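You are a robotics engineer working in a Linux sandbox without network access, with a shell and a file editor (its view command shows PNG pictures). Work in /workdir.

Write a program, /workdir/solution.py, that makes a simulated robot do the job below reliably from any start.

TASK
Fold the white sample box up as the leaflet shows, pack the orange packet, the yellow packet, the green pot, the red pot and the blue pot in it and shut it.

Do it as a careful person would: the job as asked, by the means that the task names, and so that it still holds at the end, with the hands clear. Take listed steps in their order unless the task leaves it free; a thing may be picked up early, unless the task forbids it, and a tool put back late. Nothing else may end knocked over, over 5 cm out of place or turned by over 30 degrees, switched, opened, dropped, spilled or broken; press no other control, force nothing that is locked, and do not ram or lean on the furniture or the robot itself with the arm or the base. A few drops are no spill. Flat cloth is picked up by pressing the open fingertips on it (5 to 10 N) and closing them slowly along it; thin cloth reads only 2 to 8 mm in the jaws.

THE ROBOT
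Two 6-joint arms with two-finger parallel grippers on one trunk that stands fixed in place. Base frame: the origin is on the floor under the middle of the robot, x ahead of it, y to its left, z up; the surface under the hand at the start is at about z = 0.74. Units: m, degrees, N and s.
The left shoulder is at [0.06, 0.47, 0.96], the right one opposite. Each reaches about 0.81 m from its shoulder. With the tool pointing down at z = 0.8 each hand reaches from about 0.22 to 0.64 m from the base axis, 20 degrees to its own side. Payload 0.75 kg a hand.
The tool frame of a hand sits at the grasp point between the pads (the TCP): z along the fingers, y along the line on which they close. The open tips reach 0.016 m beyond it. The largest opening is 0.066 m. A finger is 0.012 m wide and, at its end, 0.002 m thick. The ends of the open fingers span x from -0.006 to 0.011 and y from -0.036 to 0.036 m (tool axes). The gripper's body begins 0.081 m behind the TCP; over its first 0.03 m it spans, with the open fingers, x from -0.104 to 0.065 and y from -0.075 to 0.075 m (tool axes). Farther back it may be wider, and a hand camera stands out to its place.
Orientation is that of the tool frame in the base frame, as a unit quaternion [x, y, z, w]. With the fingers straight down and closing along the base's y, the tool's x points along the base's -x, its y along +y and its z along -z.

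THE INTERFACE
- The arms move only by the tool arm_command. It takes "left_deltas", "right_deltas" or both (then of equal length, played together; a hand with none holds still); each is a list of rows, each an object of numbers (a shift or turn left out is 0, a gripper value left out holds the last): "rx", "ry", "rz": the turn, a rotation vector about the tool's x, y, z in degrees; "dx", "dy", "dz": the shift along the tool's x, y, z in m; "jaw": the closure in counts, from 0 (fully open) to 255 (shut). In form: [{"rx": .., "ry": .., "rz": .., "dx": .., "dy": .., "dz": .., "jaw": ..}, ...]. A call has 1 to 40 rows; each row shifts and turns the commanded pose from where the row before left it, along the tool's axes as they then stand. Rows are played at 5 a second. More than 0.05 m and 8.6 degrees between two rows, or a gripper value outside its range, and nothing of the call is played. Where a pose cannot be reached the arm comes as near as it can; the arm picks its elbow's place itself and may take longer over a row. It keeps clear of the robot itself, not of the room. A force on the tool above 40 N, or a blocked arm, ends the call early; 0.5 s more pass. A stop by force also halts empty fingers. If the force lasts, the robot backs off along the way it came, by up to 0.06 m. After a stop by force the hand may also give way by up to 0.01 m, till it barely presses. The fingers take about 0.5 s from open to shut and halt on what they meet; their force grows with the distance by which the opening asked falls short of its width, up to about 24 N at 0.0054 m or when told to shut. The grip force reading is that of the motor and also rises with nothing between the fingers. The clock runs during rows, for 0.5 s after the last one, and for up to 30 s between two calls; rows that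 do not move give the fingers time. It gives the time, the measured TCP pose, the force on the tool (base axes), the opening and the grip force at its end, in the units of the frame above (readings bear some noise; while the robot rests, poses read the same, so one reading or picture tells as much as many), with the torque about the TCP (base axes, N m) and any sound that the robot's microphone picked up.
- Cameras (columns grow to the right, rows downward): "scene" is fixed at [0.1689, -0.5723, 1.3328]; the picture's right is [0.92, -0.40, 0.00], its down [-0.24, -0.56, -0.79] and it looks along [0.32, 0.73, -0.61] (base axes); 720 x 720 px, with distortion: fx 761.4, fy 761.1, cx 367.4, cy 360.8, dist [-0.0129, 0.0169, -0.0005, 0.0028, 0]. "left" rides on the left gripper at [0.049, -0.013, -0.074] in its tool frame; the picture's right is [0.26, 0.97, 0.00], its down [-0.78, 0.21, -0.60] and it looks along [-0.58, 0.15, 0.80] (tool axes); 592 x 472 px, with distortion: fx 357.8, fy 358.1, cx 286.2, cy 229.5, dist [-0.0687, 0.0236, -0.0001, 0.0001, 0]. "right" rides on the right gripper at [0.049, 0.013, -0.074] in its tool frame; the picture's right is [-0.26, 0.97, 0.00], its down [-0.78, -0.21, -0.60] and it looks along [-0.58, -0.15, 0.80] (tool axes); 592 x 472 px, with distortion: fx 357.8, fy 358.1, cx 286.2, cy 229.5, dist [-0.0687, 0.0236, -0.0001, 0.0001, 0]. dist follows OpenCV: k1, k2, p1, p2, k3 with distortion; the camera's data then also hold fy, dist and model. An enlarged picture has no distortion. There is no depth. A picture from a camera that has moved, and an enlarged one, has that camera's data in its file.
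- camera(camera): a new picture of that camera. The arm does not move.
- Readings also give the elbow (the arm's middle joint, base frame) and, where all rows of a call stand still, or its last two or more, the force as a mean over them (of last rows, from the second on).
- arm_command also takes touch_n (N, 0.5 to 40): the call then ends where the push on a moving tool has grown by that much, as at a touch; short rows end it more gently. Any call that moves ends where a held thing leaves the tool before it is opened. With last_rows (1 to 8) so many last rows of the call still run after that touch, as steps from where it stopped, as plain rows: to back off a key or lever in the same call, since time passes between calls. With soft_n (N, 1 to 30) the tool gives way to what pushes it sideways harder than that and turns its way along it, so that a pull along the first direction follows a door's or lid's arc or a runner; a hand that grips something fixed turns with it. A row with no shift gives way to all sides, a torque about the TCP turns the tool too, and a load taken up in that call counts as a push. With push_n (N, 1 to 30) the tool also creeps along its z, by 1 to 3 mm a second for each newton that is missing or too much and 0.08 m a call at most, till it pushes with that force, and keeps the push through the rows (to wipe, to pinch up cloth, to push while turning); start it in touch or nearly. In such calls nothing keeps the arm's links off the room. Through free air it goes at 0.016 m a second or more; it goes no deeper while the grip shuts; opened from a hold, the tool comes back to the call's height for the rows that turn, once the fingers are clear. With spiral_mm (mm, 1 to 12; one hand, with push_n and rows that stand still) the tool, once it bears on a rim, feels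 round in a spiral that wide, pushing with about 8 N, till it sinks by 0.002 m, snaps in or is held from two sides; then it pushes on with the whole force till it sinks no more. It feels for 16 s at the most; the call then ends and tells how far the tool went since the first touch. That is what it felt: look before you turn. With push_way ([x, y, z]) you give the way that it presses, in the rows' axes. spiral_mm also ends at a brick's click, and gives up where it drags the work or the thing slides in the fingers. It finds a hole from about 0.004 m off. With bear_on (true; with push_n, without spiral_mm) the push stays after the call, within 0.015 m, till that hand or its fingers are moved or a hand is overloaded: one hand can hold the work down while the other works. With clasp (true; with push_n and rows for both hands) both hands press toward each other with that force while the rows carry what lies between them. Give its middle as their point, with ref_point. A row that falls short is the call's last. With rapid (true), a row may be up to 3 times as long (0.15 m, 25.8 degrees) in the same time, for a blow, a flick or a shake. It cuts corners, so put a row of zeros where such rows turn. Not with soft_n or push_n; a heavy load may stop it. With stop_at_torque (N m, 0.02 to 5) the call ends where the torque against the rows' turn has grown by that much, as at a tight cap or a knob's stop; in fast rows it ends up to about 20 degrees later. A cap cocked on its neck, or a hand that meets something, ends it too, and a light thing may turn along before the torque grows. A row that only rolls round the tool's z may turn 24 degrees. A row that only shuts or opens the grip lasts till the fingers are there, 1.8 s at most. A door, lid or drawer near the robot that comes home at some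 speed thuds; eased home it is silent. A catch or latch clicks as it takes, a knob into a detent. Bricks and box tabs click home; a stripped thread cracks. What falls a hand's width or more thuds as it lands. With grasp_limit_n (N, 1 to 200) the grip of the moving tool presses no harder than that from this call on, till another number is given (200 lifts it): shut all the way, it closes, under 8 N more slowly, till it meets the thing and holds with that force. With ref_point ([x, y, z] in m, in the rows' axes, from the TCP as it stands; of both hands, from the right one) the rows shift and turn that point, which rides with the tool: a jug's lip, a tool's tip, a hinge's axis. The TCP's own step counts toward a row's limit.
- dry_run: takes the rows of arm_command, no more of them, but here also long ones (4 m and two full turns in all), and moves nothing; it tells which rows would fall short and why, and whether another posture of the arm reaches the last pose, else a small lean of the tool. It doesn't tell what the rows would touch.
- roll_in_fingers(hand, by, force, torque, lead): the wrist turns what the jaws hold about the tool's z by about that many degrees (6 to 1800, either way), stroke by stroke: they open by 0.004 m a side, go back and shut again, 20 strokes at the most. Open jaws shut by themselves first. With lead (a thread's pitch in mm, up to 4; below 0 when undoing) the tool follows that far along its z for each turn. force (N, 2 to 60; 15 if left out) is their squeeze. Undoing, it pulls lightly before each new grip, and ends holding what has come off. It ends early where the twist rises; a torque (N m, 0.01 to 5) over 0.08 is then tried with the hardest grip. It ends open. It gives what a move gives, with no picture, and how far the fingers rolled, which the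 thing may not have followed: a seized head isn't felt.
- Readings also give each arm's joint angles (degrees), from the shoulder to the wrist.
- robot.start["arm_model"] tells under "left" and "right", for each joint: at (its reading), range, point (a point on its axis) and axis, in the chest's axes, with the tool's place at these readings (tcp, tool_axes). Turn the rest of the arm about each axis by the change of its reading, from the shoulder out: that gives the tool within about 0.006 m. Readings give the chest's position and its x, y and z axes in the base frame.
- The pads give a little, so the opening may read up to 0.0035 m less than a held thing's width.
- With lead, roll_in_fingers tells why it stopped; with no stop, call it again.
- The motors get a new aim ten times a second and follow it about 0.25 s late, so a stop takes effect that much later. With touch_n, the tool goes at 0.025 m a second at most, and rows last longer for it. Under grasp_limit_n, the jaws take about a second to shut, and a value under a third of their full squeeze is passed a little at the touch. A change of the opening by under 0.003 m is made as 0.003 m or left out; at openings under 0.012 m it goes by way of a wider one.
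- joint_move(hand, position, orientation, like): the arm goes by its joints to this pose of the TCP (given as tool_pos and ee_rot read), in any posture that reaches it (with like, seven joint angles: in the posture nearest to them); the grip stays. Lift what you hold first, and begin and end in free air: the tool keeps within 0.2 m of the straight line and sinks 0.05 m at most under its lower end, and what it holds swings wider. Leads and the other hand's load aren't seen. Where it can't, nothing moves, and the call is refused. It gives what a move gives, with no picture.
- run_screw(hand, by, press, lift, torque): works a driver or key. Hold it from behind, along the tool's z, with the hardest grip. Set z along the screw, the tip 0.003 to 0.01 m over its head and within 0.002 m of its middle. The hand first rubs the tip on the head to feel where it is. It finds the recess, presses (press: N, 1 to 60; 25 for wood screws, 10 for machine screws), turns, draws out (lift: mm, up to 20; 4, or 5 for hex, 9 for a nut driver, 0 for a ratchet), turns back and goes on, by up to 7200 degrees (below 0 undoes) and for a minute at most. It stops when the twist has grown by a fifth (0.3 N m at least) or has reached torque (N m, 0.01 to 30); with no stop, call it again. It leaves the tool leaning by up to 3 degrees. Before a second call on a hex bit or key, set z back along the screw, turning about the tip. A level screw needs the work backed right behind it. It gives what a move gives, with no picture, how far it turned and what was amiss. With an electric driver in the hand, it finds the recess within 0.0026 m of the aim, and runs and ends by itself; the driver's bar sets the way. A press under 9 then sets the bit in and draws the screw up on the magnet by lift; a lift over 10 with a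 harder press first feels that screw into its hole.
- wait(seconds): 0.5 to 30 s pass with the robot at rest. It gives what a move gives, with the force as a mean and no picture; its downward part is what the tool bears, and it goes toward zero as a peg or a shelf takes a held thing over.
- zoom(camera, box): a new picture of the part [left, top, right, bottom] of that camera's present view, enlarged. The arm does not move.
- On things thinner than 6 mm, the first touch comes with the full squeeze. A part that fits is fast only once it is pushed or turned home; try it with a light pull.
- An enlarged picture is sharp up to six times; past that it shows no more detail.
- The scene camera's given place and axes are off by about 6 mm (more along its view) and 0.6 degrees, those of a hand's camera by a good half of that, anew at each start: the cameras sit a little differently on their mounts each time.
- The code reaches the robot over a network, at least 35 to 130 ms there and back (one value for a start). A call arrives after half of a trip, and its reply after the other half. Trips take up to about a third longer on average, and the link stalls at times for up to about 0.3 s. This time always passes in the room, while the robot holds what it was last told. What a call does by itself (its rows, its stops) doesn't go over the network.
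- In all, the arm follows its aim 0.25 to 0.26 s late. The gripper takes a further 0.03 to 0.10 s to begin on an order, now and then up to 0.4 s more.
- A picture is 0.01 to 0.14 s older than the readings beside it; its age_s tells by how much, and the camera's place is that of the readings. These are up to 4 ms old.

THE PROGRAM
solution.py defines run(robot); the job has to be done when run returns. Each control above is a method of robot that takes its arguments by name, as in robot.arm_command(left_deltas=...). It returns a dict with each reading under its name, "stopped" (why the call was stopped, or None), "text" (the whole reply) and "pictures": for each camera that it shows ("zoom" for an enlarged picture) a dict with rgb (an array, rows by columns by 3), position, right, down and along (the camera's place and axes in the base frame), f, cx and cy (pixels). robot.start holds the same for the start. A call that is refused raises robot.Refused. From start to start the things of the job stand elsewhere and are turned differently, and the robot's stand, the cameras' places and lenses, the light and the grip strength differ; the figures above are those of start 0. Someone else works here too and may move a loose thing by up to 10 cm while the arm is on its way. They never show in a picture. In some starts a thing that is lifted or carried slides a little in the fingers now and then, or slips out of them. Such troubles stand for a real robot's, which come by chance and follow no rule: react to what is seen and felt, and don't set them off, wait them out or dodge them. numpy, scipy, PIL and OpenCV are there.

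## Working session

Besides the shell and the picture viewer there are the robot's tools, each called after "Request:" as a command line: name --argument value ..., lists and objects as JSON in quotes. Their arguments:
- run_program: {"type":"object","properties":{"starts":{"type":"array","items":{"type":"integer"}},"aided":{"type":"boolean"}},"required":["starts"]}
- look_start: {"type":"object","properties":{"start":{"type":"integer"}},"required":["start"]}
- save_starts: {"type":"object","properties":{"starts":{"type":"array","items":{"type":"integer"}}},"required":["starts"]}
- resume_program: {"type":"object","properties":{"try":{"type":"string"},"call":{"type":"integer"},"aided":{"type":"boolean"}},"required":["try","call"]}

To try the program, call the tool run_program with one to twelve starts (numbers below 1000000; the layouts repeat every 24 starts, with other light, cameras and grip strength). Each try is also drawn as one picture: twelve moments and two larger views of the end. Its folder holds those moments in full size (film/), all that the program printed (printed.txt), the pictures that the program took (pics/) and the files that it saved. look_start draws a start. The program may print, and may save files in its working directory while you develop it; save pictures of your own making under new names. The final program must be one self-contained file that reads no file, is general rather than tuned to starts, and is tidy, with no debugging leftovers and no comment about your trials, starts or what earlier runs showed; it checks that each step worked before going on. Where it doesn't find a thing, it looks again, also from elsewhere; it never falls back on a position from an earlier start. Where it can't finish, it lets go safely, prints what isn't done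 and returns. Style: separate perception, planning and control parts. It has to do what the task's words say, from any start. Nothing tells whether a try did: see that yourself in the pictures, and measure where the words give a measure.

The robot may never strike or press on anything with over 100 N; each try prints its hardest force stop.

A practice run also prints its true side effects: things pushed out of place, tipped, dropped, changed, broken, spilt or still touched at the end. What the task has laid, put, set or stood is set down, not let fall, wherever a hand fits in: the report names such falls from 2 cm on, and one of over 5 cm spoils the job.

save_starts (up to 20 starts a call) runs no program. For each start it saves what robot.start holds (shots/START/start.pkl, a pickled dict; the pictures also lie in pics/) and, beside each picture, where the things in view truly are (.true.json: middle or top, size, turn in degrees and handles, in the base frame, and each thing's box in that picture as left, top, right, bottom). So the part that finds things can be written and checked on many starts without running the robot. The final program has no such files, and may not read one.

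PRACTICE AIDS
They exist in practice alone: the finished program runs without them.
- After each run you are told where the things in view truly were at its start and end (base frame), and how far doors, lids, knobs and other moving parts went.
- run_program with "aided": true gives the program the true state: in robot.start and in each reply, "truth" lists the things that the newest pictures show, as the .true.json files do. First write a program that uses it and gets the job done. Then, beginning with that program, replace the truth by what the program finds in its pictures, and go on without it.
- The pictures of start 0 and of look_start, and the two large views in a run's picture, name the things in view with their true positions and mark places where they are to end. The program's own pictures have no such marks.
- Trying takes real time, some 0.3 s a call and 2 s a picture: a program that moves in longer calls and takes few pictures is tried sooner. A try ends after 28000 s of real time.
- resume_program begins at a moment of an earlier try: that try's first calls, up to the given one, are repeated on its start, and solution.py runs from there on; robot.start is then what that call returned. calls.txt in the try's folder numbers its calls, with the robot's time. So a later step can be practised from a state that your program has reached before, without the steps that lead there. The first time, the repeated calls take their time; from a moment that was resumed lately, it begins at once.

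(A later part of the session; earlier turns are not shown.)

```bash
cd /workdir/p; wc -l *.py; cat 40_plan.py
```

```text
   148 10_geom.py
   121 20_box.py
    31 25_items.py
   238 30_see.py
   103 35_see2.py
   346 40_plan.py
   281 50_ctl.py
   323 60_skills.py
   409 70_job.py
    78 90_dev.py
  2078 total
# =====================================================================================
# Planning
# =====================================================================================

PARK = {"left": pose([330, 400, 1030], pointing_down(-10)), "right": pose([330, -380, 1030], pointing_down(10))}
OWN_SIDE = {"left": 1, "right": -1}
OTHER = {"left": "right", "right": "left"}
WORK_X = 380.0  # here both arms reach every crease
NEAREST_X = 258.0  # any nearer, a hand would meet the robot's stand


def strain(hand, T):
    """How far a pose lies beyond what the arm takes with ease; 0 or less is good."""
    q = inverse(hand, T)
    return max(np.linalg.norm(wrist_offset(hand, T)) - 580, 3 * np.max(JOINT_RANGE[:, 0] + 4 - q), 3 * np.max(q - JOINT_RANGE[:, 1] + 4))


def within_reach(hand, T):
    """The pose, drawn toward the shoulder as far as need be."""
    wrist = wrist_offset(hand, T)
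    level = np.linalg.norm(wrist[:2])
    return pose(-max(0, level - np.sqrt(585**2 - wrist[2]**2)) * unit(wrist * [1, 1, 0])) @ T


def raised(T, height):
    return pose(height * Z) @ T


def hand_balls(width):
    """Balls (x, y, z, radius) that fill the fingers and the gripper's body."""
    balls = [(x, y, -93, 13) for x in (-14, 14) for y in range(-62, 63, 31)] + [(52, 0, -82, 18), (-80, 0, -105, 28)]
    for back in np.arange(0, 90, 6.0):
        radius, half = min(1 + 0.21 * back, 10), min(6 + 0.42 * back, 25)
        balls += [(2 + k * (half - radius), side * (width / 2 + radius), 16 - back, radius) for k in (-1, 0, 1) for side in (-1, 1)]
    return np.array(balls)


def clearance(T, width, items, box=None, shifts=np.zeros((1, 3))):
    """The room between the hand and the items and box walls, for each shift of the pose."""
    balls = hand_balls(width)
    points = (apply(T, balls[:, :3]) + shifts[:, None]).reshape(-1, 3)
    distances = [item.distance(points) for item in items] + [np.full(len(points), 50.0)]
    if box is not None:
        distances.append(box.distance(points, [name for name in CREASES if box.angles[name] > 10]))
    return (np.min(distances, axis=0).reshape(len(shifts), -1) - balls[:, 3]).min(1)


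# -------------------------------------------------------------------------------- looking

def viewpoint(hand, eye, target):
    """The tool pose that puts the hand's camera at the eye, with the target in plain sight before the fingers."""
    way = np.subtract(target, eye)
    lean = np.clip(np.degrees(np.arccos(-unit(way)[2])) - 20, -10, 40)
    R = pointing_down(bearing(way) - 14 * OWN_SIDE[hand], lean, bearing(way))
    return within_reach(hand, tool_at(eye, R, np.array([49, -13 * OWN_SIDE[hand], -74])))


def survey_poses(hand, box):
    """Poses of many wrist postures from which a hand sees its half of the flat blank."""
    side, target = OWN_SIDE[hand], apply(box.frame(), [0, -70 + 100 * OWN_SIDE[hand], 0])
    ahead = bearing(target - SHOULDER[hand])
    for yaw, lean, toward, height in ((0, 0, 0, 210), (-70, 10, 0, 160), (-30, 30, 70, 120), (40, 30, -70, 140),
                                      (80, 10, 0, 120), (0, 35, 0, 180), (10, -15, 0, 100)):
        R = pointing_down(ahead + side * yaw, lean, ahead + side * toward)
        sight = R @ [-0.58, 0, 0.8]
        point = target - sight * height / max(-sight[2], 0.6)
        yield within_reach(hand, pose([np.clip(point[0], 280, 450), point[1], TABLE + height], R))


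def crease_watch(hand, name):
    """Where the camera should be, and what it should aim at, to see a crease's panel from inside (box axes)."""
    panel = PANELS[name]
    middle = panel.hinge + 20 * Z
    if panel.outward[0]:
        return middle - 105 * panel.outward + 90 * OWN_SIDE[hand] * Y, middle - 105 * panel.outward
    return middle - 90 * panel.outward - 90 * X, middle - 50 * panel.outward


# -------------------------------------------------------------------------------- folding

FULL_ROLL = 46  # rolled any farther, the gripper's body would come down on the card


class Straddle:
    """Tool poses with the fingers on both sides of a crease, in that crease's axes."""

    def __init__(self, hand, crease, along=0.0, lean=0.0):
        self.hand, self.crease, self.along, self.lean = hand, crease, along, lean
        self.outer = 1 if crease[0, 0] * OWN_SIDE[hand] + 0.5 * crease[1, 0] > 0 else -1

    def at(self, finger, out, up, roll, width):
        """finger: +1 places the outer fingertip, -1 the inner one, 0 the point between them."""
        axes = turn(Y, -roll) @ turn(X, self.lean) @ pointing_down(-90 * self.outer)
        corner = 5 * abs(sin(self.lean)) * np.array([-sin(roll), 0, cos(roll)])
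        return self.crease @ tool_at(np.array([out, self.along, up]) + corner, axes, fingertip(finger * self.outer, width))

    def holding(self, radius, angle):
        """With the panel between the fingers, folded to that angle."""
        return self.at(0, radius * cos(angle), CARD / 2 + radius * sin(angle), angle - 90, 0)

    def spanning(self, inner, outer):
        """The pose and the opening that put both fingertips at these points (out, up)."""
        span = np.subtract(outer, inner)
        return self.at(-1, *inner, bearing(span), np.hypot(*span)), np.hypot(*span)


def plan_fold(box, name, hands, items):
    """The easiest way to stand over a crease, with room for the outer finger beside the items; and its cost."""

    def cost(straddle):
        way = [straddle.at(-1, PANELS[name].depth - 62, 3, roll, OPEN) for roll in (-5, 20, 34, FULL_ROLL)]
        if max(strain(straddle.hand, way[k]) for k in (0, -1)) > 40:
            return np.inf
        straight = 14 - min(inverse(straddle.hand, T)[4] for T in way)
        return (max(0, 15 + max(strain(straddle.hand, T) for T in way)) + 3 * max(0, straight) + 0.5 * abs(straddle.lean)
                + 0.1 * abs(straddle.along) + 3 * max(0, 4 - clearance(way[0], OPEN, items)[0]))

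    reach = 24 if name.endswith("wing") else 57
    straddles = [Straddle(hand, box.crease(name), along, lean) for hand in hands
                 for along in np.linspace(-reach, reach, 7) for lean in range(-24, 25, 4)]
    return min(((straddle, cost(straddle)) for straddle in straddles), key=lambda option: option[1])


def plan_press(depth, inner, start, end):
    """Rolls and openings with which the outer finger takes a panel from one angle to another, never sliding down it."""
    stages, upright = [], 90 + FULL_ROLL
    for angle in [*np.arange(start, min(end, upright) - 6, 14), end]:
        normal = np.array([sin(angle), -cos(angle)])
        edge = depth * np.array([cos(angle), sin(angle)]) + CARD / 2 * normal - [inner, CARD / 2]
        rolling = bearing(edge) - np.degrees(np.arcsin(min(depth * sin(start) / np.linalg.norm(edge), 1)))
        roll = np.clip(max(rolling + 3, FULL_ROLL * (angle - start) / (122 - start)), 0, FULL_ROLL)
        closing = np.array([cos(roll), sin(roll)])
        stages.append((roll, edge @ closing if angle < upright else (CARD / 2 - normal @ [inner, 2.5]) / (normal @ closing)))
    return stages


def plan_pull(box, items):
    """How far to pull the flat blank toward the robot, so that the far side is easy to fold up."""
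    room = apply(box.frame(), RIM_POINTS)[:, 0].min() - 100
    pulls = [0] + [pull for pull in (30, 45, 60) if pull < room]
    return min(pulls, key=lambda pull: plan_fold(Box(box.place - [pull, 0, 0]), "far side", HANDS, items)[1] + 0.15 * pull)


def plan_haul(box, place):
    """How to slide the box by its raised far side to a place, or as far toward it as one hand reaches.

    Gives the holds at the start and at the end, and the place at the end.
    """

    def option(hand, along, lean, share):
        reached = box.place + share * (place - box.place)
        ends = [Straddle(hand, box.changed(place=p).crease("far side"), along, lean) for p in (box.place, reached)]
        worst = max(strain(hand, end.holding(22, hauling_angle(box))) for end in ends)
        return max(0, 15 + worst) + 10 * max(0, 3 + worst) + 0.2 * abs(lean) + 0.1 * abs(along) + 60 * (1 - share), *ends, reached

    options = itertools.product(HANDS, np.linspace(-54, 54, 7), range(-24, 25, 6), (1, 0.7, 0.45))
    return min(itertools.starmap(option, options), key=lambda option: option[0])[1:]


def hauling_angle(box):
    return max(box.angles["far side"], 80)


def work_place(box):
    """A place square before the robot, with the lid no farther to the right than it lies now."""
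    return np.array([WORK_X, np.clip(apply(box.frame(), RIM_POINTS)[:, 1].min() - RIM_POINTS[:, 1].min(), 15, 90), 0])


def ear_pose(hand, box, name, angle, follow, lean, height, width, behind):
    """The pose with one fingertip behind an ear that stands at an angle, and the jaws turned to follow it."""
    hinge, F = PANELS[name].hinge, box.frame()
    radial, inward = (lambda a: np.sign(hinge) * [-sin(a), cos(a), 0]), (lambda a: np.sign(hinge) * [-cos(a), -sin(a), 0])
    R = pointing_down(bearing(-radial(follow)), lean, -90 * OWN_SIDE[hand])
    point = [np.sign(hinge[0]) * 103, hinge[1], height + 2.4 * sin(angle)] + (PANELS[name].depth - 9.5) * radial(angle)
    return F @ tool_at(point - behind * inward(angle), R, fingertip(-np.sign(R[:, 1] @ inward(follow)), width))


def ear_strain(hand, box, name, lean):
    return max(strain(hand, ear_pose(hand, box, name, angle, min(angle, 134), lean, 16, 18, behind))
               for angle, behind in ((0, 25), (60, 0), (100, 0), (152 if "back" in name else 122, 0)))


def ear_place(hand, box, name, place):
    """The work place, or one so much nearer and turned that the hand reaches the ear."""
    places = [place + k * np.array([-12, 3, -5]) for k in range(4 if name.startswith("far") else 1)]
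    return next((p for p in places if ear_strain(hand, box.changed(place=p), name, 14) < -5), places[-1])


def on_inner_wall(angles, distance, outside=0.0):
    """A point (out, up from the front crease) on the inner wall, for these angles of the front's three creases."""
    ways = [np.array([cos(a), sin(a)]) for a in [*np.cumsum(angles), sum(angles) - 90]]
    return np.array([0, CARD / 2]) + np.array([48.1, 6.8, distance, outside]) @ ways


def from_front(box, v, z, lean, edge):
    """The left hand leaning in over the front wall, with an edge of its fingertips at (v, z)."""
    return box.frame() @ tool_at([0, v, z], pointing_down(-90, lean, -90), np.array([edge, 0, 16]))


def from_behind(box, point, lean):
    """The right hand leaning in from behind the lid, with the upper edge of its fingertips at a point."""
    return tool_at(point, box.frame()[:3, :3] @ pointing_down(90, lean, 90), np.array([-1, 0, 16]))


def on_lid(box, back, lid, distance, lean=55, outside=0.0):
    """The right hand's fingertips on the lid's outer face, at that distance from its hinge; below 0 on the back wall."""
    frame = box.changed({"back wall": back, "lid": lid}).frame("lid" if distance > 0 else "back wall")
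    return from_behind(box, apply(frame, [0, PANELS["lid"].hinge[1] - distance, -outside]), lean)


# -------------------------------------------------------------------------------- packing

PACKING_X = 350.0  # here the hands reach every slot without leaning far
PACKED_AREA = np.array([[-88.0, -63.0], [88.0, 60.0]])  # clear of the wings and the flap that come down beside it
POT_SLOTS, PACKET_SLOTS = [(58, 22), (0, 22), (-58, 22)], [(34, -35), (-34, -35)]
STAGING = {"left": [(20, 145), (60, 215)], "right": [(0, -200), (-30, -130)]}
NUDGES = np.array([(u, v, 0.0) for u in (-6, -4, -2, 0, 2, 4, 6) for v in (-6, -4, -2, 0, 2, 5, 8, 11)])


def packed(box, item, margin=0.0):
    outline = apply(inv(box.frame()), item.outline())[:, :2]
    return np.all((outline >= PACKED_AREA[0] + margin) & (outline <= PACKED_AREA[1] - margin))


def hold_pose(point, heading, lean):
    return tool_at(point + 16 * Z, pointing_down(heading, lean, heading), np.array([2.5, 0, 7]))


def look_pose(hand, hold):
    """A pose above a hold, from which the hand's camera sees the whole item."""
    back = hold @ pose([18, 0, -85])
    return within_reach(hand, raised(back, max(0, hold[2, 3] + 75 - back[2, 3])))


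class Carry:
    """How one hand takes an item and where it sets it down. The offset is its heading less the item's yaw."""

    def __init__(self, hand, item, offset, lean, spare):
        self.hand, self.item, self.offset, self.lean = hand, item, offset, lean
        self.skew = 0 if item.round else abs((offset + 45) % 90 - 45)
        self.width = POT_WIDTH if item.round else PACKET[1 - round(offset / 90) % 2]
        self.opening = min(self.width + self.skew / 2 + spare, OPEN)
        self.goal, self.cost = None, np.inf

    def pose_at(self, item):
        return hold_pose(item.point, item.yaw + self.offset, self.lean)

    def trouble(self, item, width, box, others, shifts=np.zeros((1, 3))):
        """The cost of standing over the item: strain, and lack of room, also toward whatever stands behind it."""
        T = self.pose_at(item)
        stretch = 3 * max(0, strain(self.hand, T)) + 0.02 * abs(inverse(self.hand, T)[5])
        if stretch > 30 or T[0, 3] < NEAREST_X:
            return np.full(len(shifts), np.inf)
        balls = hand_balls(width)
        ahead = (apply(T, balls[:, :3]) - item.point) @ [0.86, 0, -0.52] + balls[:, 3]
        room = clearance(T, width, others, box, shifts)
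        behind = max(0, ahead.max() - 32) if item.point[0] > WORK_X + 140 else 0
        return np.where(room > -1, stretch + 4 * behind + 3 * np.maximum(0, 4 - room), np.inf)


def grasps(item, box, others, leans, skews):
    """For each hand, lean and width of grip, the best way to take the item, with its cost."""
    offsets = range(0, 360, 15) if item.round else [k + skew for k in range(0, 360, 90) for skew in skews]
    best = {}
    for hand, lean, offset, spare in itertools.product(HANDS, leans, offsets, (20, 11)):
        carry = Carry(hand, item, offset, lean, spare)
        cost = carry.trouble(item, carry.opening, box, others)[0] + 0.2 * lean + 0.8 * carry.skew + 5 * (carry.width > 50) + 4 * (spare < 20)
        if cost < best.get((hand, lean, carry.width), (70, None))[0]:
            best[hand, lean, carry.width] = cost, carry
    return best.values()


def cheapest(carries):
    return min((carry for carry in carries if carry and carry.goal), key=lambda carry: carry.cost, default=None)


def plan_packing(item, box, others):
    """The best way to carry the item straight into a free slot; None if there is no good one."""
    carries, shifts = [], NUDGES @ box.frame()[:3, :3].T
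    slots = [slot for slot in (POT_SLOTS if item.round else PACKET_SLOTS)
             if all(np.linalg.norm(other.point - apply(box.frame(), [*slot, CARD])) > 35 for other in others)]
    for cost, carry in grasps(item, box, others, range(0, 25, 6), [0]):
        for slot, yaw in itertools.product(slots, range(0, 360, 15 if item.round else 90)):
            goal = Item(item.name, apply(box.frame(), [*slot, CARD]), box.place[2] + yaw - carry.offset)
            costs = carry.trouble(goal, carry.width + 5, box, others, shifts) + 0.4 * np.linalg.norm(NUDGES, axis=1)
            costs += cost + 0.003 * (slot[0] + 58) * (24 - carry.lean)
            for k in np.argsort(costs):
                moved = Item(item.name, goal.point + shifts[k], goal.yaw)
                if costs[k] >= min(carry.cost, 45):
                    break
                if packed(box, moved, 2) and all(other.distance(moved.outline()).min() > 3 for other in others):
                    carry.goal, carry.cost = moved, costs[k]
        carries.append(carry)
    return cheapest(carries)


def plan_shifting(item, box, others, points):
    """The best way to set the item down, turned anyhow, at one of the points given for the hand that takes it."""
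    carries = []
    for cost, carry in grasps(item, box, others, range(0, 49, 6), range(-24, 25, 12)):
        for (rank, point), turned in itertools.product(enumerate(points[carry.hand]), range(-90, 91, 15)):
            goal = Item(item.name, point, item.yaw + turned)
            total = cost + carry.trouble(goal, carry.width + 10, box, others)[0] + 0.03 * abs(turned) + 10 * rank
            if total < carry.cost and all(other.distance(goal.outline()).min() > 6 for other in others):
                carry.goal, carry.cost = goal, total
        carries.append(carry)
    return cheapest(carries)


def plan_next_carry(box, items, stowed):
    """Packs the loose item that is easiest to pack, or sets one down near the box, to be taken anew from there."""
    loose = {item: [other for other in items if other is not item] for item in items if item.name not in stowed}
    direct = cheapest(plan_packing(item, box, others) for item, others in loose.items())
    if direct and direct.cost < 22:
        return direct
    points = {hand: [box.resting(apply(box.frame(), [*spot, 0])) for spot in spots] for hand, spots in STAGING.items()}
    far_off = [item for item in loose if all(np.linalg.norm(item.point - point) > 20 for point in sum(points.values(), []))]
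    return cheapest(plan_shifting(item, box, loose[item], points) for item in far_off) or direct


def plan_tidying(box, items, stowed):
    """Makes room in the box by setting an item that lies well off its slot down anew."""

    def astray(item):
        slots = POT_SLOTS if item.round else PACKET_SLOTS
        return np.linalg.norm(slots - apply(inv(box.frame()), item.point)[:2], axis=1).min()

    carries = [plan_packing(item, box, [other for other in items if other is not item]) for item in items if item.name in stowed]
    carries = [carry for carry in carries if carry and astray(carry.goal) < astray(carry.item) - 2]
    return max(carries, key=lambda carry: astray(carry.item) - astray(carry.goal), default=None)


def overlap(item, place):
    """How far the item stands within the room that the blank, with its far side up, takes at this place."""
    outline = apply(inv(on_table(place)), item.outline())
    return max((-16 if "far side" in lineage(name) else 3) - panel.distance(outline).min() for name, panel in PANELS.items())


def spot_aside(item, place, others):
    """The nearest point, away from the robot, where the item is out of the way and apart from the others."""
    spots = [Item(item.name, item.point + [x, y, 0], item.yaw) for x in range(0, 160, 4) for y in range(-60, 61, 15)]
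    spots = [spot for spot in spots if overlap(spot, place) < -4]
    crowding = [max([0] + [72 - np.linalg.norm(spot.point - other.point) for other in others]) for spot in spots]
    return spots[np.argmin([np.abs(spot.point - item.point) @ [1, 1.5, 0] + 5 * crowd for spot, crowd in zip(spots, crowding)])].point
```

```bash
cd /workdir/p; cat 70_job.py
```

```text
# =====================================================================================
# The job
# =====================================================================================

class Job:
    """The steps of the leaflet. Each looks first, does what is still lacking, and looks again."""

    def __init__(self, robot):
        self.body = Body(robot)
        self.box, self.place = None, None
        self.unsure = {}  # creases that were worked on since the last look, each with the span it may lie in
        self.items = {}
        self.stowed = set()  # items that were set down in the box, and were seen to lie well there

    def steps(self):
        return [("find the blank", self.survey), ("fold up the far side", self.fold_far_side),
                ("make room", self.make_room), ("fold up the near side", self.fold_near_side),
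                ("fold in the back ears", self.fold_back_ears), ("fold in the front ears", self.fold_front_ears),
                ("fold and lock the front wall", self.lock_front), ("fold up the wings and the flap", self.fold_lid_edges),
                ("draw the box near", self.draw_near), ("pack the packets and the pots", self.pack), ("shut the lid", self.shut)]

    @property
    def locked(self):
        return self.body.clicks >= 2

    # ---------------------------------------------------------------------------- looking

    def park(self, *hands):
        for hand in hands:
            if np.linalg.norm(self.body[hand].goal - PARK[hand]) > 1:
                self.body[hand].travel(PARK[hand])

    def survey(self):
        """Finds the flat blank, and calibrates both arms on it."""
        sightings, box = [], Box((360, 60, 0))
        self.park("right", "left")
        for hand in HANDS:
            arm, side = self.body[hand], OWN_SIDE[hand]
            for x, y, height in ((370, 250, 340), (330, 120, 340), (420, 330, 300)):
                view = arm.view_from(viewpoint(hand, (x, y * side, TABLE + height), (370, (y - 220) * side, TABLE)))
                found = best_place([view], best_place([view], Box((360, 60, 0)), 240, 90, 12), 24, 8, 4)
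                if Sighting(hand, arm.joints, arm.mount, view, found).fit.shows_box():
                    break
            else:
                raise Setback("the blank is not to be seen")
            box = box if sightings else found
            for goal in survey_poses(hand, box):
                view = arm.view_from(goal)
                sighting = Sighting(hand, arm.joints, arm.mount, view, best_place([view], box, 48, 8, 6))
                print('   sighting', hand, sighting.fit.good.sum(), '%.2f' % sighting.fit.share(sighting.fit.on_table))  #dev
                if sighting.fit.shows_box() and sighting.fit.share(sighting.fit.on_table) > 0.75:
                    sightings.append(sighting)
            self.park(hand)
        errors, place, misfit = calibrate(sightings, box.place)
        print('misfit %.2f' % misfit, place, *errors.values(), sep='\n   ')  #dev
        if misfit > 2.5 or any(sum(s.hand == hand for s in sightings) < 5 for hand in HANDS):
            raise Setback("the views of the blank disagree")
        for hand in HANDS:
            self.body[hand].errors = errors[hand]
        self.box = Box(place)
        self.place = work_place(self.box)
        gauge(self)  #dev

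    def look(self, hand, eye, target, least=1):
        """Brings the estimate of the box up to date, with further views from elsewhere if need be. Gives the last view."""
        dev_mark(self)  #dev
        views = []
        for swing, height in ((0, 250), (45, 260), (-45, 300)):
            aim = apply(self.box.frame(), [target + turn(Z, swing) @ np.subtract(eye, target) * [1, 1, 0] + height * Z, target])
            views.append(self.body[hand].view_from(viewpoint(hand, *aim)))
            fit, doubtful = track(views, self.box, self.unsure)
            if not fit.shows_box():
                views = views[-1:]
                fit, doubtful = track(views, self.box, self.unsure, 130, 30, 8)
            seen(self, hand, views, fit, doubtful)  #dev
            if fit.shows_box():
                self.box = self.box.changed(place=fit.box.place)
                if len(views) >= (3 if doubtful else least):
                    self.box, self.unsure = fit.box.changed(LOCKED if self.locked else {}), {}
                    return views[-1]
        raise Setback("the box is not clearly seen")

    def note_items(self, view):
        found = {name: find_item(view, name, self.box) for name in HUES}
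        found = {name: item for name, item in found.items() if item and well_seen(view, item)}
        self.items |= found
        seen_items(self, found, view)  #dev
        return found

    def search(self, names):
        """Looks over the table till all these items are found."""
        missing = set(names) - set(self.items)
        for x, y in ((540, 230), (540, 80), (540, -70), (540, -220), (400, 200), (400, 50), (400, -100), (400, -250),
                     (640, 150), (640, -150), (500, 350), (280, 150), (280, -150)):
            if missing:
                hand = "left" if y > 0 else "right"
                self.park(OTHER[hand])
                eye = np.array([x, y, TABLE + 270]) + 130 * unit((SHOULDER[hand] - [x, y, 0]) * [1, 1, 0])
                missing -= set(self.note_items(self.body[hand].view_from(viewpoint(hand, eye, (x, y, TABLE)))))
        if missing:
            raise Setback("not to be seen: " + ", ".join(missing))

    def others(self, name):
        return [item for item in self.items.values() if item.name != name]

    # ---------------------------------------------------------------------------- folding

    def place_for(self, hand, name):
        """The work place, or one so much farther out that a hand on this flat panel stays clear of the robot's stand."""
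        standing = Straddle(hand, Box(self.place).crease(name)).at(1, PANELS[name].depth + 5, 3, -3, OPEN)
        return self.place + max(0, 13 + self.body[hand].too_near(standing, 26)) * X

    def fold_up(self, name, want, hands):
        """Works on a crease till its panel stays up at about the wanted angle."""
        prisings, overfold = zip(itertools.cycle((0, 0.6, -0.6)), itertools.cycle((1, 4, 7, 5))), None
        most = 146 if name.endswith("side") else 160  # any farther, a side would bend its ears back
        for _ in range(12):
            hand = plan_fold(self.box, name, hands, self.items.values())[0].hand
            self.park(OTHER[hand])
            self.look(hand, *crease_watch(hand, name))
            angle = self.box.angles[name]
            if angle > want - 5:
                return
            tolerances = (16, 6) if angle >= 7 else (5, 2) if name.startswith("near") else (8, 6)
            if name != "far side" and self.bring_to_place(*tolerances, self.place_for(hand, name)):
                continue
            fold = Fold(self.body[hand], plan_fold(self.box, name, [hand], self.items.values())[0], PANELS[name].depth, max(angle, 0))
            print(name, hand, 'along %d lean %d' % (fold.straddle.along, fold.straddle.lean))  #dev
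            if angle < 7:
                self.unsure[name] = (-5, 30)
                fold.prise(*next(prisings))
            elif angle < 30:
                self.unsure[name] = (angle - 15, 75)
                fold.roll_up()
            else:
                self.unsure[name] = (angle - 15, 110)
                overfold = overfold + want - angle if overfold and angle > 55 else want / 0.65 + 11
                fold.press_over(min(overfold, most))
        raise Setback(f"the {name} does not stay up")

    def fold_far_side(self):
        self.search(HUES)
        distance = plan_pull(self.box, self.items.values()) if self.box.angles["far side"] < 7 else 0
        if distance:
            self.park("right")
            pull(self.body["left"], self.box, distance)
            self.box = self.box.changed(place=self.box.place - [distance, 0, 0])
        self.fold_up("far side", 82, HANDS)

    def make_room(self):
        """Moves items off the work place, and slides the box there."""
        place = self.place_for("left", "near side")
        for _ in range(12):
            item = max(self.items.values(), key=lambda item: item.point[0] if overlap(item, place) > 0 else 0)
            if overlap(item, place) <= 0:
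                self.bring_to_place(5, 2, place)
                return
            spot = spot_aside(item, place, self.others(item.name))
            self.carry(plan_shifting(item, self.box, self.others(item.name), dict.fromkeys(HANDS, [spot])), 10)
        raise Setback("the work place does not get clear")

    def bring_to_place(self, tolerance, askew, place=None):
        """Slides the box to a place, by default the work place, unless it is near enough. Tells whether it was moved."""
        place = self.place if place is None else place
        for hauls in range(6):
            if np.linalg.norm(self.box.place[:2] - place[:2]) < tolerance and abs(self.box.place[2] - place[2]) < askew:
                return hauls > 0
            hand = plan_haul(self.box, place)[0].hand
            self.park(OTHER[hand])
            self.look(hand, *crease_watch(hand, "far side"))
            start, end, reached = plan_haul(self.box, place)
            print('haul', start.hand, start.along, start.lean, self.box.place, reached, place)  #dev
            self.park(OTHER[start.hand])
            self.unsure["far side"] = (55, 110)
            haul(self.body[start.hand], self.box, start, end)
            self.box = self.box.changed(place=reached)
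            self.look(start.hand, *crease_watch(start.hand, "far side"))
        raise Setback("the box does not come to the work place")

    def fold_near_side(self):
        self.fold_up("near side", 82, ["left"])
        if self.box.angles["far side"] < 76:
            self.fold_up("far side", 82, HANDS)

    def fold_ear(self, hand, name, want, top, dwell, pin):
        """One hand swings an ear in, while the other holds the box down."""
        arm, holder = self.body[hand], self.body[OTHER[hand]]
        watch = (0, 190 * OWN_SIDE[hand], 0), (0, 90 * OWN_SIDE[hand], 20)
        for stroke in range(5):
            if self.box.angles[name] >= want and name not in self.unsure:
                return holder.lift_off() if holder.push.any() else None
            if not holder.push.any():
                self.bring_to_place(12, 5, ear_place(hand, self.box, name, self.place))
                self.park(holder.hand)
                self.look(hand, *watch)
                if self.box.angles[name] >= want:
                    return
                holder.pin(self.box.frame() @ pin, OPEN)
                say(holder, 'pin', self.box.frame())  #dev
            angle = self.box.angles[name]
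            self.unsure[name] = (angle - 20, 120)
            swing_ear(arm, self.box, name, top + 4 * stroke, dwell)
            self.look(hand, *watch)
        raise Setback(f"the {name} does not stay in")

    def fold_back_ears(self):
        v = 110 if self.box.angles["front wall"] < 10 else 25
        for name in ("near back ear", "far back ear"):
            self.fold_ear("right", name, 85, 153, 25, tool_at([0, v, CARD], pointing_down(90, 20, -90)))

    def fold_front_ears(self):
        for name in ("far front ear", "near front ear"):
            self.fold_ear("left", name, 58, 122, 3, tool_at([0, -135, CARD], pointing_down(-90, 20, 90)))

    def look_at_front(self):
        """Sees how the front's three creases stand. Tells whether the wall stands doubled."""
        watch = (0, 190, 0), (0, 90, 20)
        if sum(self.box.angles[name] for name in FRONT) > 255:
            try:
                self.look("left", *watch, least=2)
                return True
            except Setback:
                self.box = self.box.changed({name: 82 if name.endswith("side") else 74 for name in LOCKED})
                self.unsure |= {"front wall": (25, 70), "wall top": (45, 75), "inner wall": (0, 75)}
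        self.look("left", *watch, least=1 + (len(self.unsure) > 1))
        return False

    def lock_front(self):
        """Raises the front wall, rolls the inner wall down and presses its tabs home, till both have clicked."""
        arm, holder = self.body["left"], self.body["right"]
        self.park("right")
        for attempt in range(14):
            if self.locked:
                self.box, self.unsure = self.box.changed(LOCKED), {}
                return
            doubled = self.look_at_front()
            angles = [self.box.angles[name] for name in FRONT]
            if angles[0] < 25 and not holder.push.any() and self.bring_to_place(10, 6):
                continue
            edge = on_inner_wall(angles, PANELS["inner wall"].depth)
            if angles[0] < 20 and edge[1] < 15:
                fold = Fold(arm, Straddle("left", self.box.crease("wall top")), PANELS["wall top"].depth, 8 * (edge[1] > 3.5))
                self.unsure |= {"wall top": (-2.5, 50)}
                fold.roll_up() if fold.angle else fold.prise((0, 0.6, -0.6)[attempt % 3], 0, 31)
                continue
            if not doubled and not holder.push.any():
                holder.pin(self.box.frame() @ tool_at([0, -45, CARD], pointing_down(0, 40, 90)), 0, 23)
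                say(holder, 'pin', self.box.frame())  #dev
            if angles[0] < 25:
                self.unsure |= {"front wall": (0, 60), "wall top": (10, 70)}
                crease_front(arm, self.box)
                continue
            before, self.box = self.box, self.box.changed(LOCKED | {"wall top": 74, "inner wall": 105})
            if doubled:
                arm.come_down(Straddle("left", before.crease("front wall")).at(1, 8, 30, 0, 33), 33, 50)
            doubled = seat_tabs(arm, before) if doubled else roll_in(arm, before)
            if doubled and not self.locked:
                press_tabs_home(arm, before)
            if holder.push.any():
                holder.lift_off()
            self.park("right")
        raise Setback("the front wall does not lock")

    def fold_lid_edges(self):
        for name, want in (("near wing", 92), ("far wing", 92), ("flap", 70)):  # a springy flap keeps the lid shut
            self.fold_up(name, want, ["right"])
        self.unsure |= dict.fromkeys(("far back ear", "near back ear"), (60, 115))
        self.fold_back_ears()

    # ---------------------------------------------------------------------------- packing

    def carry(self, carry, height):
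        """Takes an item, after a last look at it from close by, and sets it down where planned."""
        if carry is None:
            raise Setback("an item is out of reach")
        arm, item = self.body[carry.hand], carry.item
        print('carry', item.name, carry.hand, 'offset %d lean %d cost %.0f' % (carry.offset, carry.lean, carry.cost), item.point, '->', apply(inv(self.box.frame()), carry.goal.point), '%.0f' % wrap(carry.goal.yaw + carry.offset))  #dev
        self.park(OTHER[carry.hand])
        overhead = look_pose(carry.hand, carry.pose_at(item))
        for last_look in (False, True):
            view = arm.view_from(overhead)
            self.items.pop(item.name, None)
            found = self.note_items(view).get(item.name) or (item if still_there(view, item) else None)
            if found is None:
                return self.search([item.name])
            turned = 0 if item.round else (found.yaw - item.yaw + 90) % 180 - 90
            if np.linalg.norm(found.point - item.point) > 6 or abs(turned) > 8:
                return
            carry.item = Item(item.name, found.point, item.yaw + turned)
            reach_for(arm, carry)
            view = arm.view()
            keep(view, 'hover', truth=self.body.reply.get('truth'), box=(self.box.place, self.box.angles))  #dev
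            if last_look or still_there(view, carry.item):
                break
        self.items.pop(item.name, None)
        take(arm, carry)
        deliver(arm, carry, height)
        self.items[item.name] = carry.goal
        if packed(self.box, carry.goal):
            self.stowed.add(item.name)

    def look_inside(self):
        """Sees where the items in the box lie; those that are not seen there count as not found."""
        missing = set(self.stowed)
        self.park("right")
        for eye in ((0, 70, 0), (-70, 20, 0), (50, 60, 0)):
            missing -= set(self.note_items(self.look("left", eye, (0, 0, 0))))
            if not missing:
                break
        self.items = {name: item for name, item in self.items.items() if name not in missing}
        self.stowed = {name for name in self.stowed - missing if packed(self.box, self.items[name], -2)}

    def draw_near(self):
        self.place[0] = PACKING_X
        self.bring_to_place(6, 2.5)
        self.items = {}

    def pack(self):
        for _ in range(20):
            self.look_inside()
            if len(self.stowed) == len(HUES):
                return
            self.search(HUES)
            state = self.box, self.items.values(), self.stowed
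            self.carry(plan_next_carry(*state) or plan_tidying(*state), 60)
        raise Setback("the items do not all get into the box")

    # --------------------------------------------------------------------------- shutting

    def look_at_lid(self):
        """Sees how the lid stands. After it was pushed over, goods in sight tell that it has sprung open."""
        if self.box.angles["back wall"] < 45:
            self.park("left")
            return self.look("right", (-110, -140, 0), (0, -150, 20))
        self.park("right")
        self.body.wait(15)
        view = self.body["left"].view_from(viewpoint("left", *apply(self.box.frame(), [(-20, 140, 280), (0, 20, 20)])))
        if any(item and packed(self.box, item, -30) for item in (find_item(view, name, self.box) for name in HUES)):
            self.box, self.unsure = Box(self.box.place, self.box.angles | SPRUNG, ["back wall"]), {}
            return self.look("left", (0, 190, 0), (0, 60, 20))
        self.box, self.unsure = self.box.changed(SHUT), {"back wall": (80, 90), "lid": (60, 95)}
        return self.look("left", (-120, 130, 0), (40, 20, 40), least=2)

    def shut(self):
        """Brings the lid over and tucks its flap in, till it is seen to stay down by itself."""
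        left, right = self.body["left"], self.body["right"]
        for _ in range(7):
            self.look_at_lid()
            box = self.box
            back, lid = (box.angles[name] for name in BACK)
            if back + lid > 177.5:
                return self.park("left")
            if back + lid > 168:
                self.park("left")
                right.come_down(on_lid(box, back, lid, 60, 40, 8), 50, 50)
            else:
                self.park("right")
                left.pin(from_front(box, 77, 51, 42, 8), 40, 24 if lid < 30 else 16)
                say(left, 'pin', self.box.frame())  #dev
                if back < 12:
                    self.unsure |= {"back wall": (0, 45), "flap": (40, 105)}
                    crease_back(right, box)
                    left.lift_off()
                    continue
                self.box = box.changed(SPRUNG)
                bring_lid_over(right, box)
                tuck_flap(self.body, box)
            press_lid_home(right, box, 20)
        raise Setback("the lid does not stay shut")

    # ------------------------------------------------------------------------- recovering

    def let_go(self):
        """Opens the fingers a little and lifts both hands clear."""
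        for arm in self.body.arms.values():
            for _ in range(3):
                try:
                    height = max(0, TABLE + 150 - arm.goal[2, 3])
                    arm.leave(To(width=min(arm.opening + 12, OPEN), push=0, rows=3), within_reach(arm.hand, raised(arm.goal, height)),
                              speed=80, grip=FULL_GRIP)
                    break
                except Setback:
                    continue

    def attempt(self, step, tries=7):
        """Takes a step up again after a setback. Returns what kept it from being done, if anything."""
        for _ in range(tries):
            try:
                step()
                return None
            except Setback as setback:
                trouble = str(setback)
                print('SETBACK', self.body.calls, trouble[:200])  #dev
                dev_setback()  #dev
                self.let_go()
        return trouble


def run(robot):
    job = Job(robot)
    steps = job.steps()
    steps = dev_begin(job, steps)  #dev
    for number, (name, step) in enumerate(steps):
        trouble = job.attempt(step)
        if trouble:
            print(f"Stopped, because {trouble}. Not done: " + "; ".join(name for name, _ in steps[number:]))
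            return
        dev_step(job, step)  #dev
    print("The box is folded, packed and shut.")
```

```bash
cd /workdir/p; cat 50_ctl.py
```

```text
# =====================================================================================
# Control
# =====================================================================================

JOINT_FRICTION = np.array([0.08, 0.62, 0.42, 0.12, 0.15, 0.10])  # lag of each joint, degrees
JOINT_SAG = np.array([0.0, -0.45, -0.2, 0.1, 0.1, -0.1])
JOINT_STIFFNESS = np.array([62, 250, 180, 45, 70, 15]) * 1000.0  # N mm / rad
ROW_TIME, ROWS_PER_CALL, FULL_GRIP = 0.2, 40, 200
STAND_X = 250.0  # the robot takes no order that brings the middle of a gripper's body nearer than this
GENTLY = 55.0  # mm/s; at this speed a stop on force comes in good time


class Setback(Exception):
    """A step did not go as planned."""


class To:
    """A waypoint of one hand: pose, finger opening and push (a number pushes down); what is left out stays."""

    def __init__(self, pose=None, width=None, push=None, rows=1):
        self.pose, self.width, self.rows = pose, width, rows
        self.push = -push * Z if np.isscalar(push) else push


def pause(seconds):
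    return To(rows=max(1, round(seconds / ROW_TIME)))


class Servo:
    """One arm's errors of reading and of following, and the rows that make up for them."""

    def __init__(self, hand, reply):
        self.hand = hand
        self.errors = np.zeros(15)  # joint offsets, camera mount twist, base shift
        self.trim, self.nudge, self.drag = JOINT_SAG.copy(), np.zeros(6), np.zeros(6)
        self.push, self.mount = np.zeros(3), np.eye(4)
        self.read(reply)
        self.width = self.opening
        self.goal, self.goal_joints = self.pose, self.joints
        self.sent = self.target = self.reading

    def read(self, reply):
        rotation = Rotation.from_quat(reply[self.hand + "_ee_rot"]).as_matrix()
        self.reading = pose(1000 * np.array(reply[self.hand + "_tool_pos"]), rotation)
        self.joints = inverse(self.hand, self.reading)
        self.opening = 1000 * reply[self.hand + "_grip_width"]
        self.grip = reply[self.hand + "_grasp_force"]
        self.force = np.array(reply[self.hand + "_contact_force"])

    @property
    def pose(self):
        return true_pose(self.hand, self.joints, self.errors)

    def joints_for(self, goal):
        """What the joints read when the tool truly is at the goal."""
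        return inverse(self.hand, pose(-self.errors[12:]) @ goal) - self.errors[:6]

    def bend(self, q, push):
        """How far the joints give under a push."""
        return np.degrees(push @ jacobian(self.hand, q) / JOINT_STIFFNESS) if push.any() else np.zeros(6)

    def order(self, goal):
        """The pose to command, so that the tool truly comes to the goal and pushes as asked."""
        q = self.joints_for(goal)
        step, bend = wrap(q - self.goal_joints), self.bend(q, self.push)
        self.nudge *= np.exp(-np.abs(step[:3]).max() / 3)
        self.drag = np.where(np.abs(bend) > 1.5 * JOINT_FRICTION, np.sign(bend), np.clip(self.drag + step / 0.12, -1, 1))
        self.goal, self.goal_joints = goal, q
        return forward(self.hand, q + self.trim + self.nudge + JOINT_FRICTION * self.drag + bend)

    def too_near(self, goal, force):
        """How much nearer to its own stand than the robot allows the order for pressing down at the goal would lie."""
        q = self.joints_for(goal)
        return STAND_X - apply(forward(self.hand, q + self.trim + self.bend(q, -force * Z)), [0, 0, -90])[0]

    def aim(self, goal, width, push, moved):
        """The order and the jaw value of the next row."""
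        if moved:
            self.push = push
            self.target = self.order(goal)
        if width is None:
            return self.target, {}
        self.width = width
        return self.target, {"jaw": int(round(np.clip(255 * (1 - width / OPEN), 0, 255)))}

    def row(self, target, jaw):
        step = twist_of(inv(self.sent) @ target)
        if np.abs(step).max() < 1e-3:
            return jaw or {"dx": 0.0}
        step *= min(1.0, 49 / (np.linalg.norm(step[:3]) + 1e-9), 8.5 / (np.linalg.norm(step[3:]) + 1e-9))
        self.sent = self.sent @ twist(step)
        return dict(zip(("dx", "dy", "dz", "rx", "ry", "rz"), map(float, step / [1000, 1000, 1000, 1, 1, 1]))) | jaw

    def correct(self):
        """Takes the remaining position error into the next orders."""
        error = np.zeros(6)
        reach = jacobian(self.hand, self.goal_joints)[:, :3]
        error[:3] = np.degrees(np.linalg.solve(reach.T @ reach + 400 * np.eye(3), reach.T @ self.miss()))
        error = np.clip(error, -1.5, 1.5)
        self.trim += 0.4 * error
        self.nudge = 0.4 * error + 0.6 * self.nudge
        self.drag = np.clip(self.drag + error / 0.25, -1, 1)

    def bearing_down(self, reading):
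        """The push with which a hand that stands on something comes to this upward force reading."""
        return self.push - np.clip(reading - self.force[2], -12, 10) * Z

    def miss(self):
        return self.goal[:3, 3] - self.pose[:3, 3]

    def restart(self):
        """After a call that ended early, the robot goes on from where the tool stands."""
        self.push, self.goal_joints = np.zeros(3), self.joints
        self.sent = self.target = self.order(self.pose)


class Arm(Servo):
    """The moves of one arm, while the other holds still."""

    def __init__(self, hand, body):
        super().__init__(hand, body.reply)
        self.body = body

    def move(self, *way, **options):
        self.body.move(**{self.hand: way}, **options)

    def travel(self, goal, width=OPEN, then=()):
        """Goes straight through free air, turning the wrist the way round that its joints allow."""
        start = self.goal
        q0, q1 = inverse(self.hand, start), inverse(self.hand, goal)
        count = int(np.ceil(max(np.abs(q1 - q0).max() / 45, 1)))
        way = [within_reach(self.hand, pose(blend(start, goal, share)[:3, 3], forward(self.hand, q0 + share * (q1 - q0))[:3, :3]))
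               for share in np.arange(1, count) / count]
        self.move(*way, To(goal, width), *then, speed=220, swing=42, grip=None if width is None else FULL_GRIP, carrying=width is None)

    def come_down(self, goal, width, height=80):
        """Travels to above a pose in free air, comes down to it and settles there."""
        self.travel(within_reach(self.hand, raised(goal, height)), width)
        self.move(goal, To(), speed=GENTLY)
        self.settle()

    def leave(self, *way, **options):
        """Follows a way out into free air, and there gives its order anew as an absolute pose."""
        self.move(*way, **options)
        with contextlib.suppress(self.body.robot.Refused):
            self.body.call("joint_move", hand=self.hand, position=(self.target[:3, 3] / 1000).tolist(),
                           orientation=Rotation.from_matrix(self.target[:3, :3]).as_quat().tolist())
            self.sent = self.target

    def lift_off(self, height=90):
        self.leave(To(push=0, rows=2), within_reach(self.hand, raised(self.goal, height)))

    def settle(self, tolerance=1.5, tries=4, **options):
        """Works a hand that hangs free onto its goal against sag and friction."""
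        for _ in range(tries):
            if np.linalg.norm(self.miss()) < tolerance:
                break
            self.correct()
            self.move(self.goal, To(), **options)

    def insist(self, limit, directions=np.eye(3), tolerance=1.0, tries=2):
        """Pushes harder, up to a limit, till a hand that meets resistance is at its goal in these directions."""
        for _ in range(tries):
            miss = directions @ self.miss()
            if np.linalg.norm(miss) < tolerance:
                break
            J = directions @ jacobian(self.hand, self.goal_joints)
            push = self.push + np.linalg.solve(J / JOINT_STIFFNESS @ J.T, miss) @ directions
            self.move(To(push=push * min(1.0, limit / np.linalg.norm(push)), rows=2), To())

    def bear_down(self, reading, tries=1):
        """Changes the downward push of a hand that stands on something till the force reads as asked."""
        for _ in range(tries):
            if abs(self.force[2] - reading) > 3:
                self.move(To(push=self.bearing_down(reading), rows=2), To())

    def touch_down(self, goal, reading):
        """Lowers the hand from just above a surface, and pushes on it."""
        self.move(raised(goal, 1), To(), speed=25)
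        self.bear_down(reading, 4)

    def pin(self, goal, width, reading=27):
        """Holds the box down with the fingertips, till lift_off."""
        self.come_down(raised(goal, 12), width, 105)
        self.touch_down(goal, reading)

    def view(self):
        shot = self.body.call("camera", camera=self.hand)["pictures"][self.hand]
        self.mount = inv(self.reading) @ camera_pose(shot)
        return View(shot, true_camera(self.hand, self.joints, self.mount, self.errors))

    def view_from(self, goal):
        self.travel(goal, then=[pause(0.6)])
        return self.view()


class Body:
    """Plays waypoints on both arms."""

    def __init__(self, robot):
        self.robot, self.reply = robot, robot.start
        self.arms = {hand: Arm(hand, self) for hand in HANDS}
        self.clicks = 0
        self.calls = 0  #dev

    def __getitem__(self, hand):
        return self.arms[hand]

    def call(self, name, **arguments):
        self.calls += 1  #dev
        self.reply = getattr(self.robot, name)(**arguments)
        self.clicks += self.reply["text"].count("click")
        debug_reply(self, name)  #dev
        for arm in self.arms.values():
            if arm.hand + "_tool_pos" in self.reply:
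                arm.read(self.reply)
        return self.reply

    def give_up(self, reason):
        for arm in self.arms.values():
            arm.restart()
        raise Setback(reason)

    def move(self, speed=150.0, swing=35.0, grip=None, carrying=False, **ways):
        """Each hand follows its list of waypoints; the n-th ones of both are reached together."""
        ways = {hand: [w if isinstance(w, To) else To(w) for w in way] for hand, way in ways.items()}
        rows = {hand: [] for hand in ways}
        for points in itertools.zip_longest(*ways.values(), fillvalue=To()):
            count = max(self.rows_for(self[hand], to, speed, swing) for hand, to in zip(ways, points))
            for hand, to in zip(ways, points):
                rows[hand] += self.rows_to(self[hand], to, count)
        if any(jaw for r in rows.values() for _, jaw in r):  # the arm follows a row later than the fingers do
            rows = {hand: list(zip([t for t, _ in r] + [r[-1][0]], [{}] + [jaw for _, jaw in r])) for hand, r in rows.items()}
        self.play(rows, carrying, {} if grip is None else {"grasp_limit_n": grip})

    def play(self, rows, carrying, options):
        """Sends the rows. When the robot drops its orders at a lost hold, they are taken up again."""
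        while any(rows.values()):
            before = {hand: self[hand].force for hand in HANDS}
            part = {hand + "_deltas": [self[hand].row(*row) for row in r[:ROWS_PER_CALL]] for hand, r in rows.items()}
            try:
                reply = self.call("arm_command", **part, **options)
            except self.robot.Refused as refusal:
                self.give_up(str(refusal))
            stop = reply["stopped"] or ""
            lost = "left the tool" in stop and not carrying
            short = any(float(m) > 0.008 or float(deg) > 3 for m, deg in re.findall(r"short by ([\d.]+) m and ([\d.]+)", reply["text"]))
            if (stop and not lost) or short:
                self.give_up(stop or "a pose was out of reach")
            played = int(re.search(r"\d+", stop).group()) if lost else ROWS_PER_CALL
            slack = any(np.linalg.norm(self[hand].force - before[hand]) > 12 for hand in HANDS if hand not in rows)
            rows = {hand: r[played:] for hand, r in rows.items()}
            if lost or slack:
                count = max(2, *map(len, rows.values()))
                for hand, arm in self.arms.items():
                    arm.sent = arm.reading
                    rows[hand] = (rows.get(hand, []) + [(arm.target, {})] * count)[:count]

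    @staticmethod
    def rows_for(arm, to, speed, swing):
        if to.pose is None:
            return to.rows
        step = twist_of(inv(arm.goal) @ to.pose)
        seconds = max(np.linalg.norm(step[:3]) / speed, np.linalg.norm(step[3:]) / swing)
        return max(to.rows, int(np.ceil(seconds / ROW_TIME - 1e-6)))

    @staticmethod
    def rows_to(arm, to, count):
        start, width, push = arm.goal, arm.width, arm.push
        moved = to.pose is not None or to.push is not None
        rows = []
        for share in np.arange(1, count + 1) / count:
            rows.append(arm.aim(start if to.pose is None else blend(start, to.pose, share),
                                None if to.width is None else width + share * (to.width - width),
                                push if to.push is None else push + share * (to.push - push), moved))
        return rows

    def wait(self, seconds):
        self.call("wait", seconds=seconds)
```

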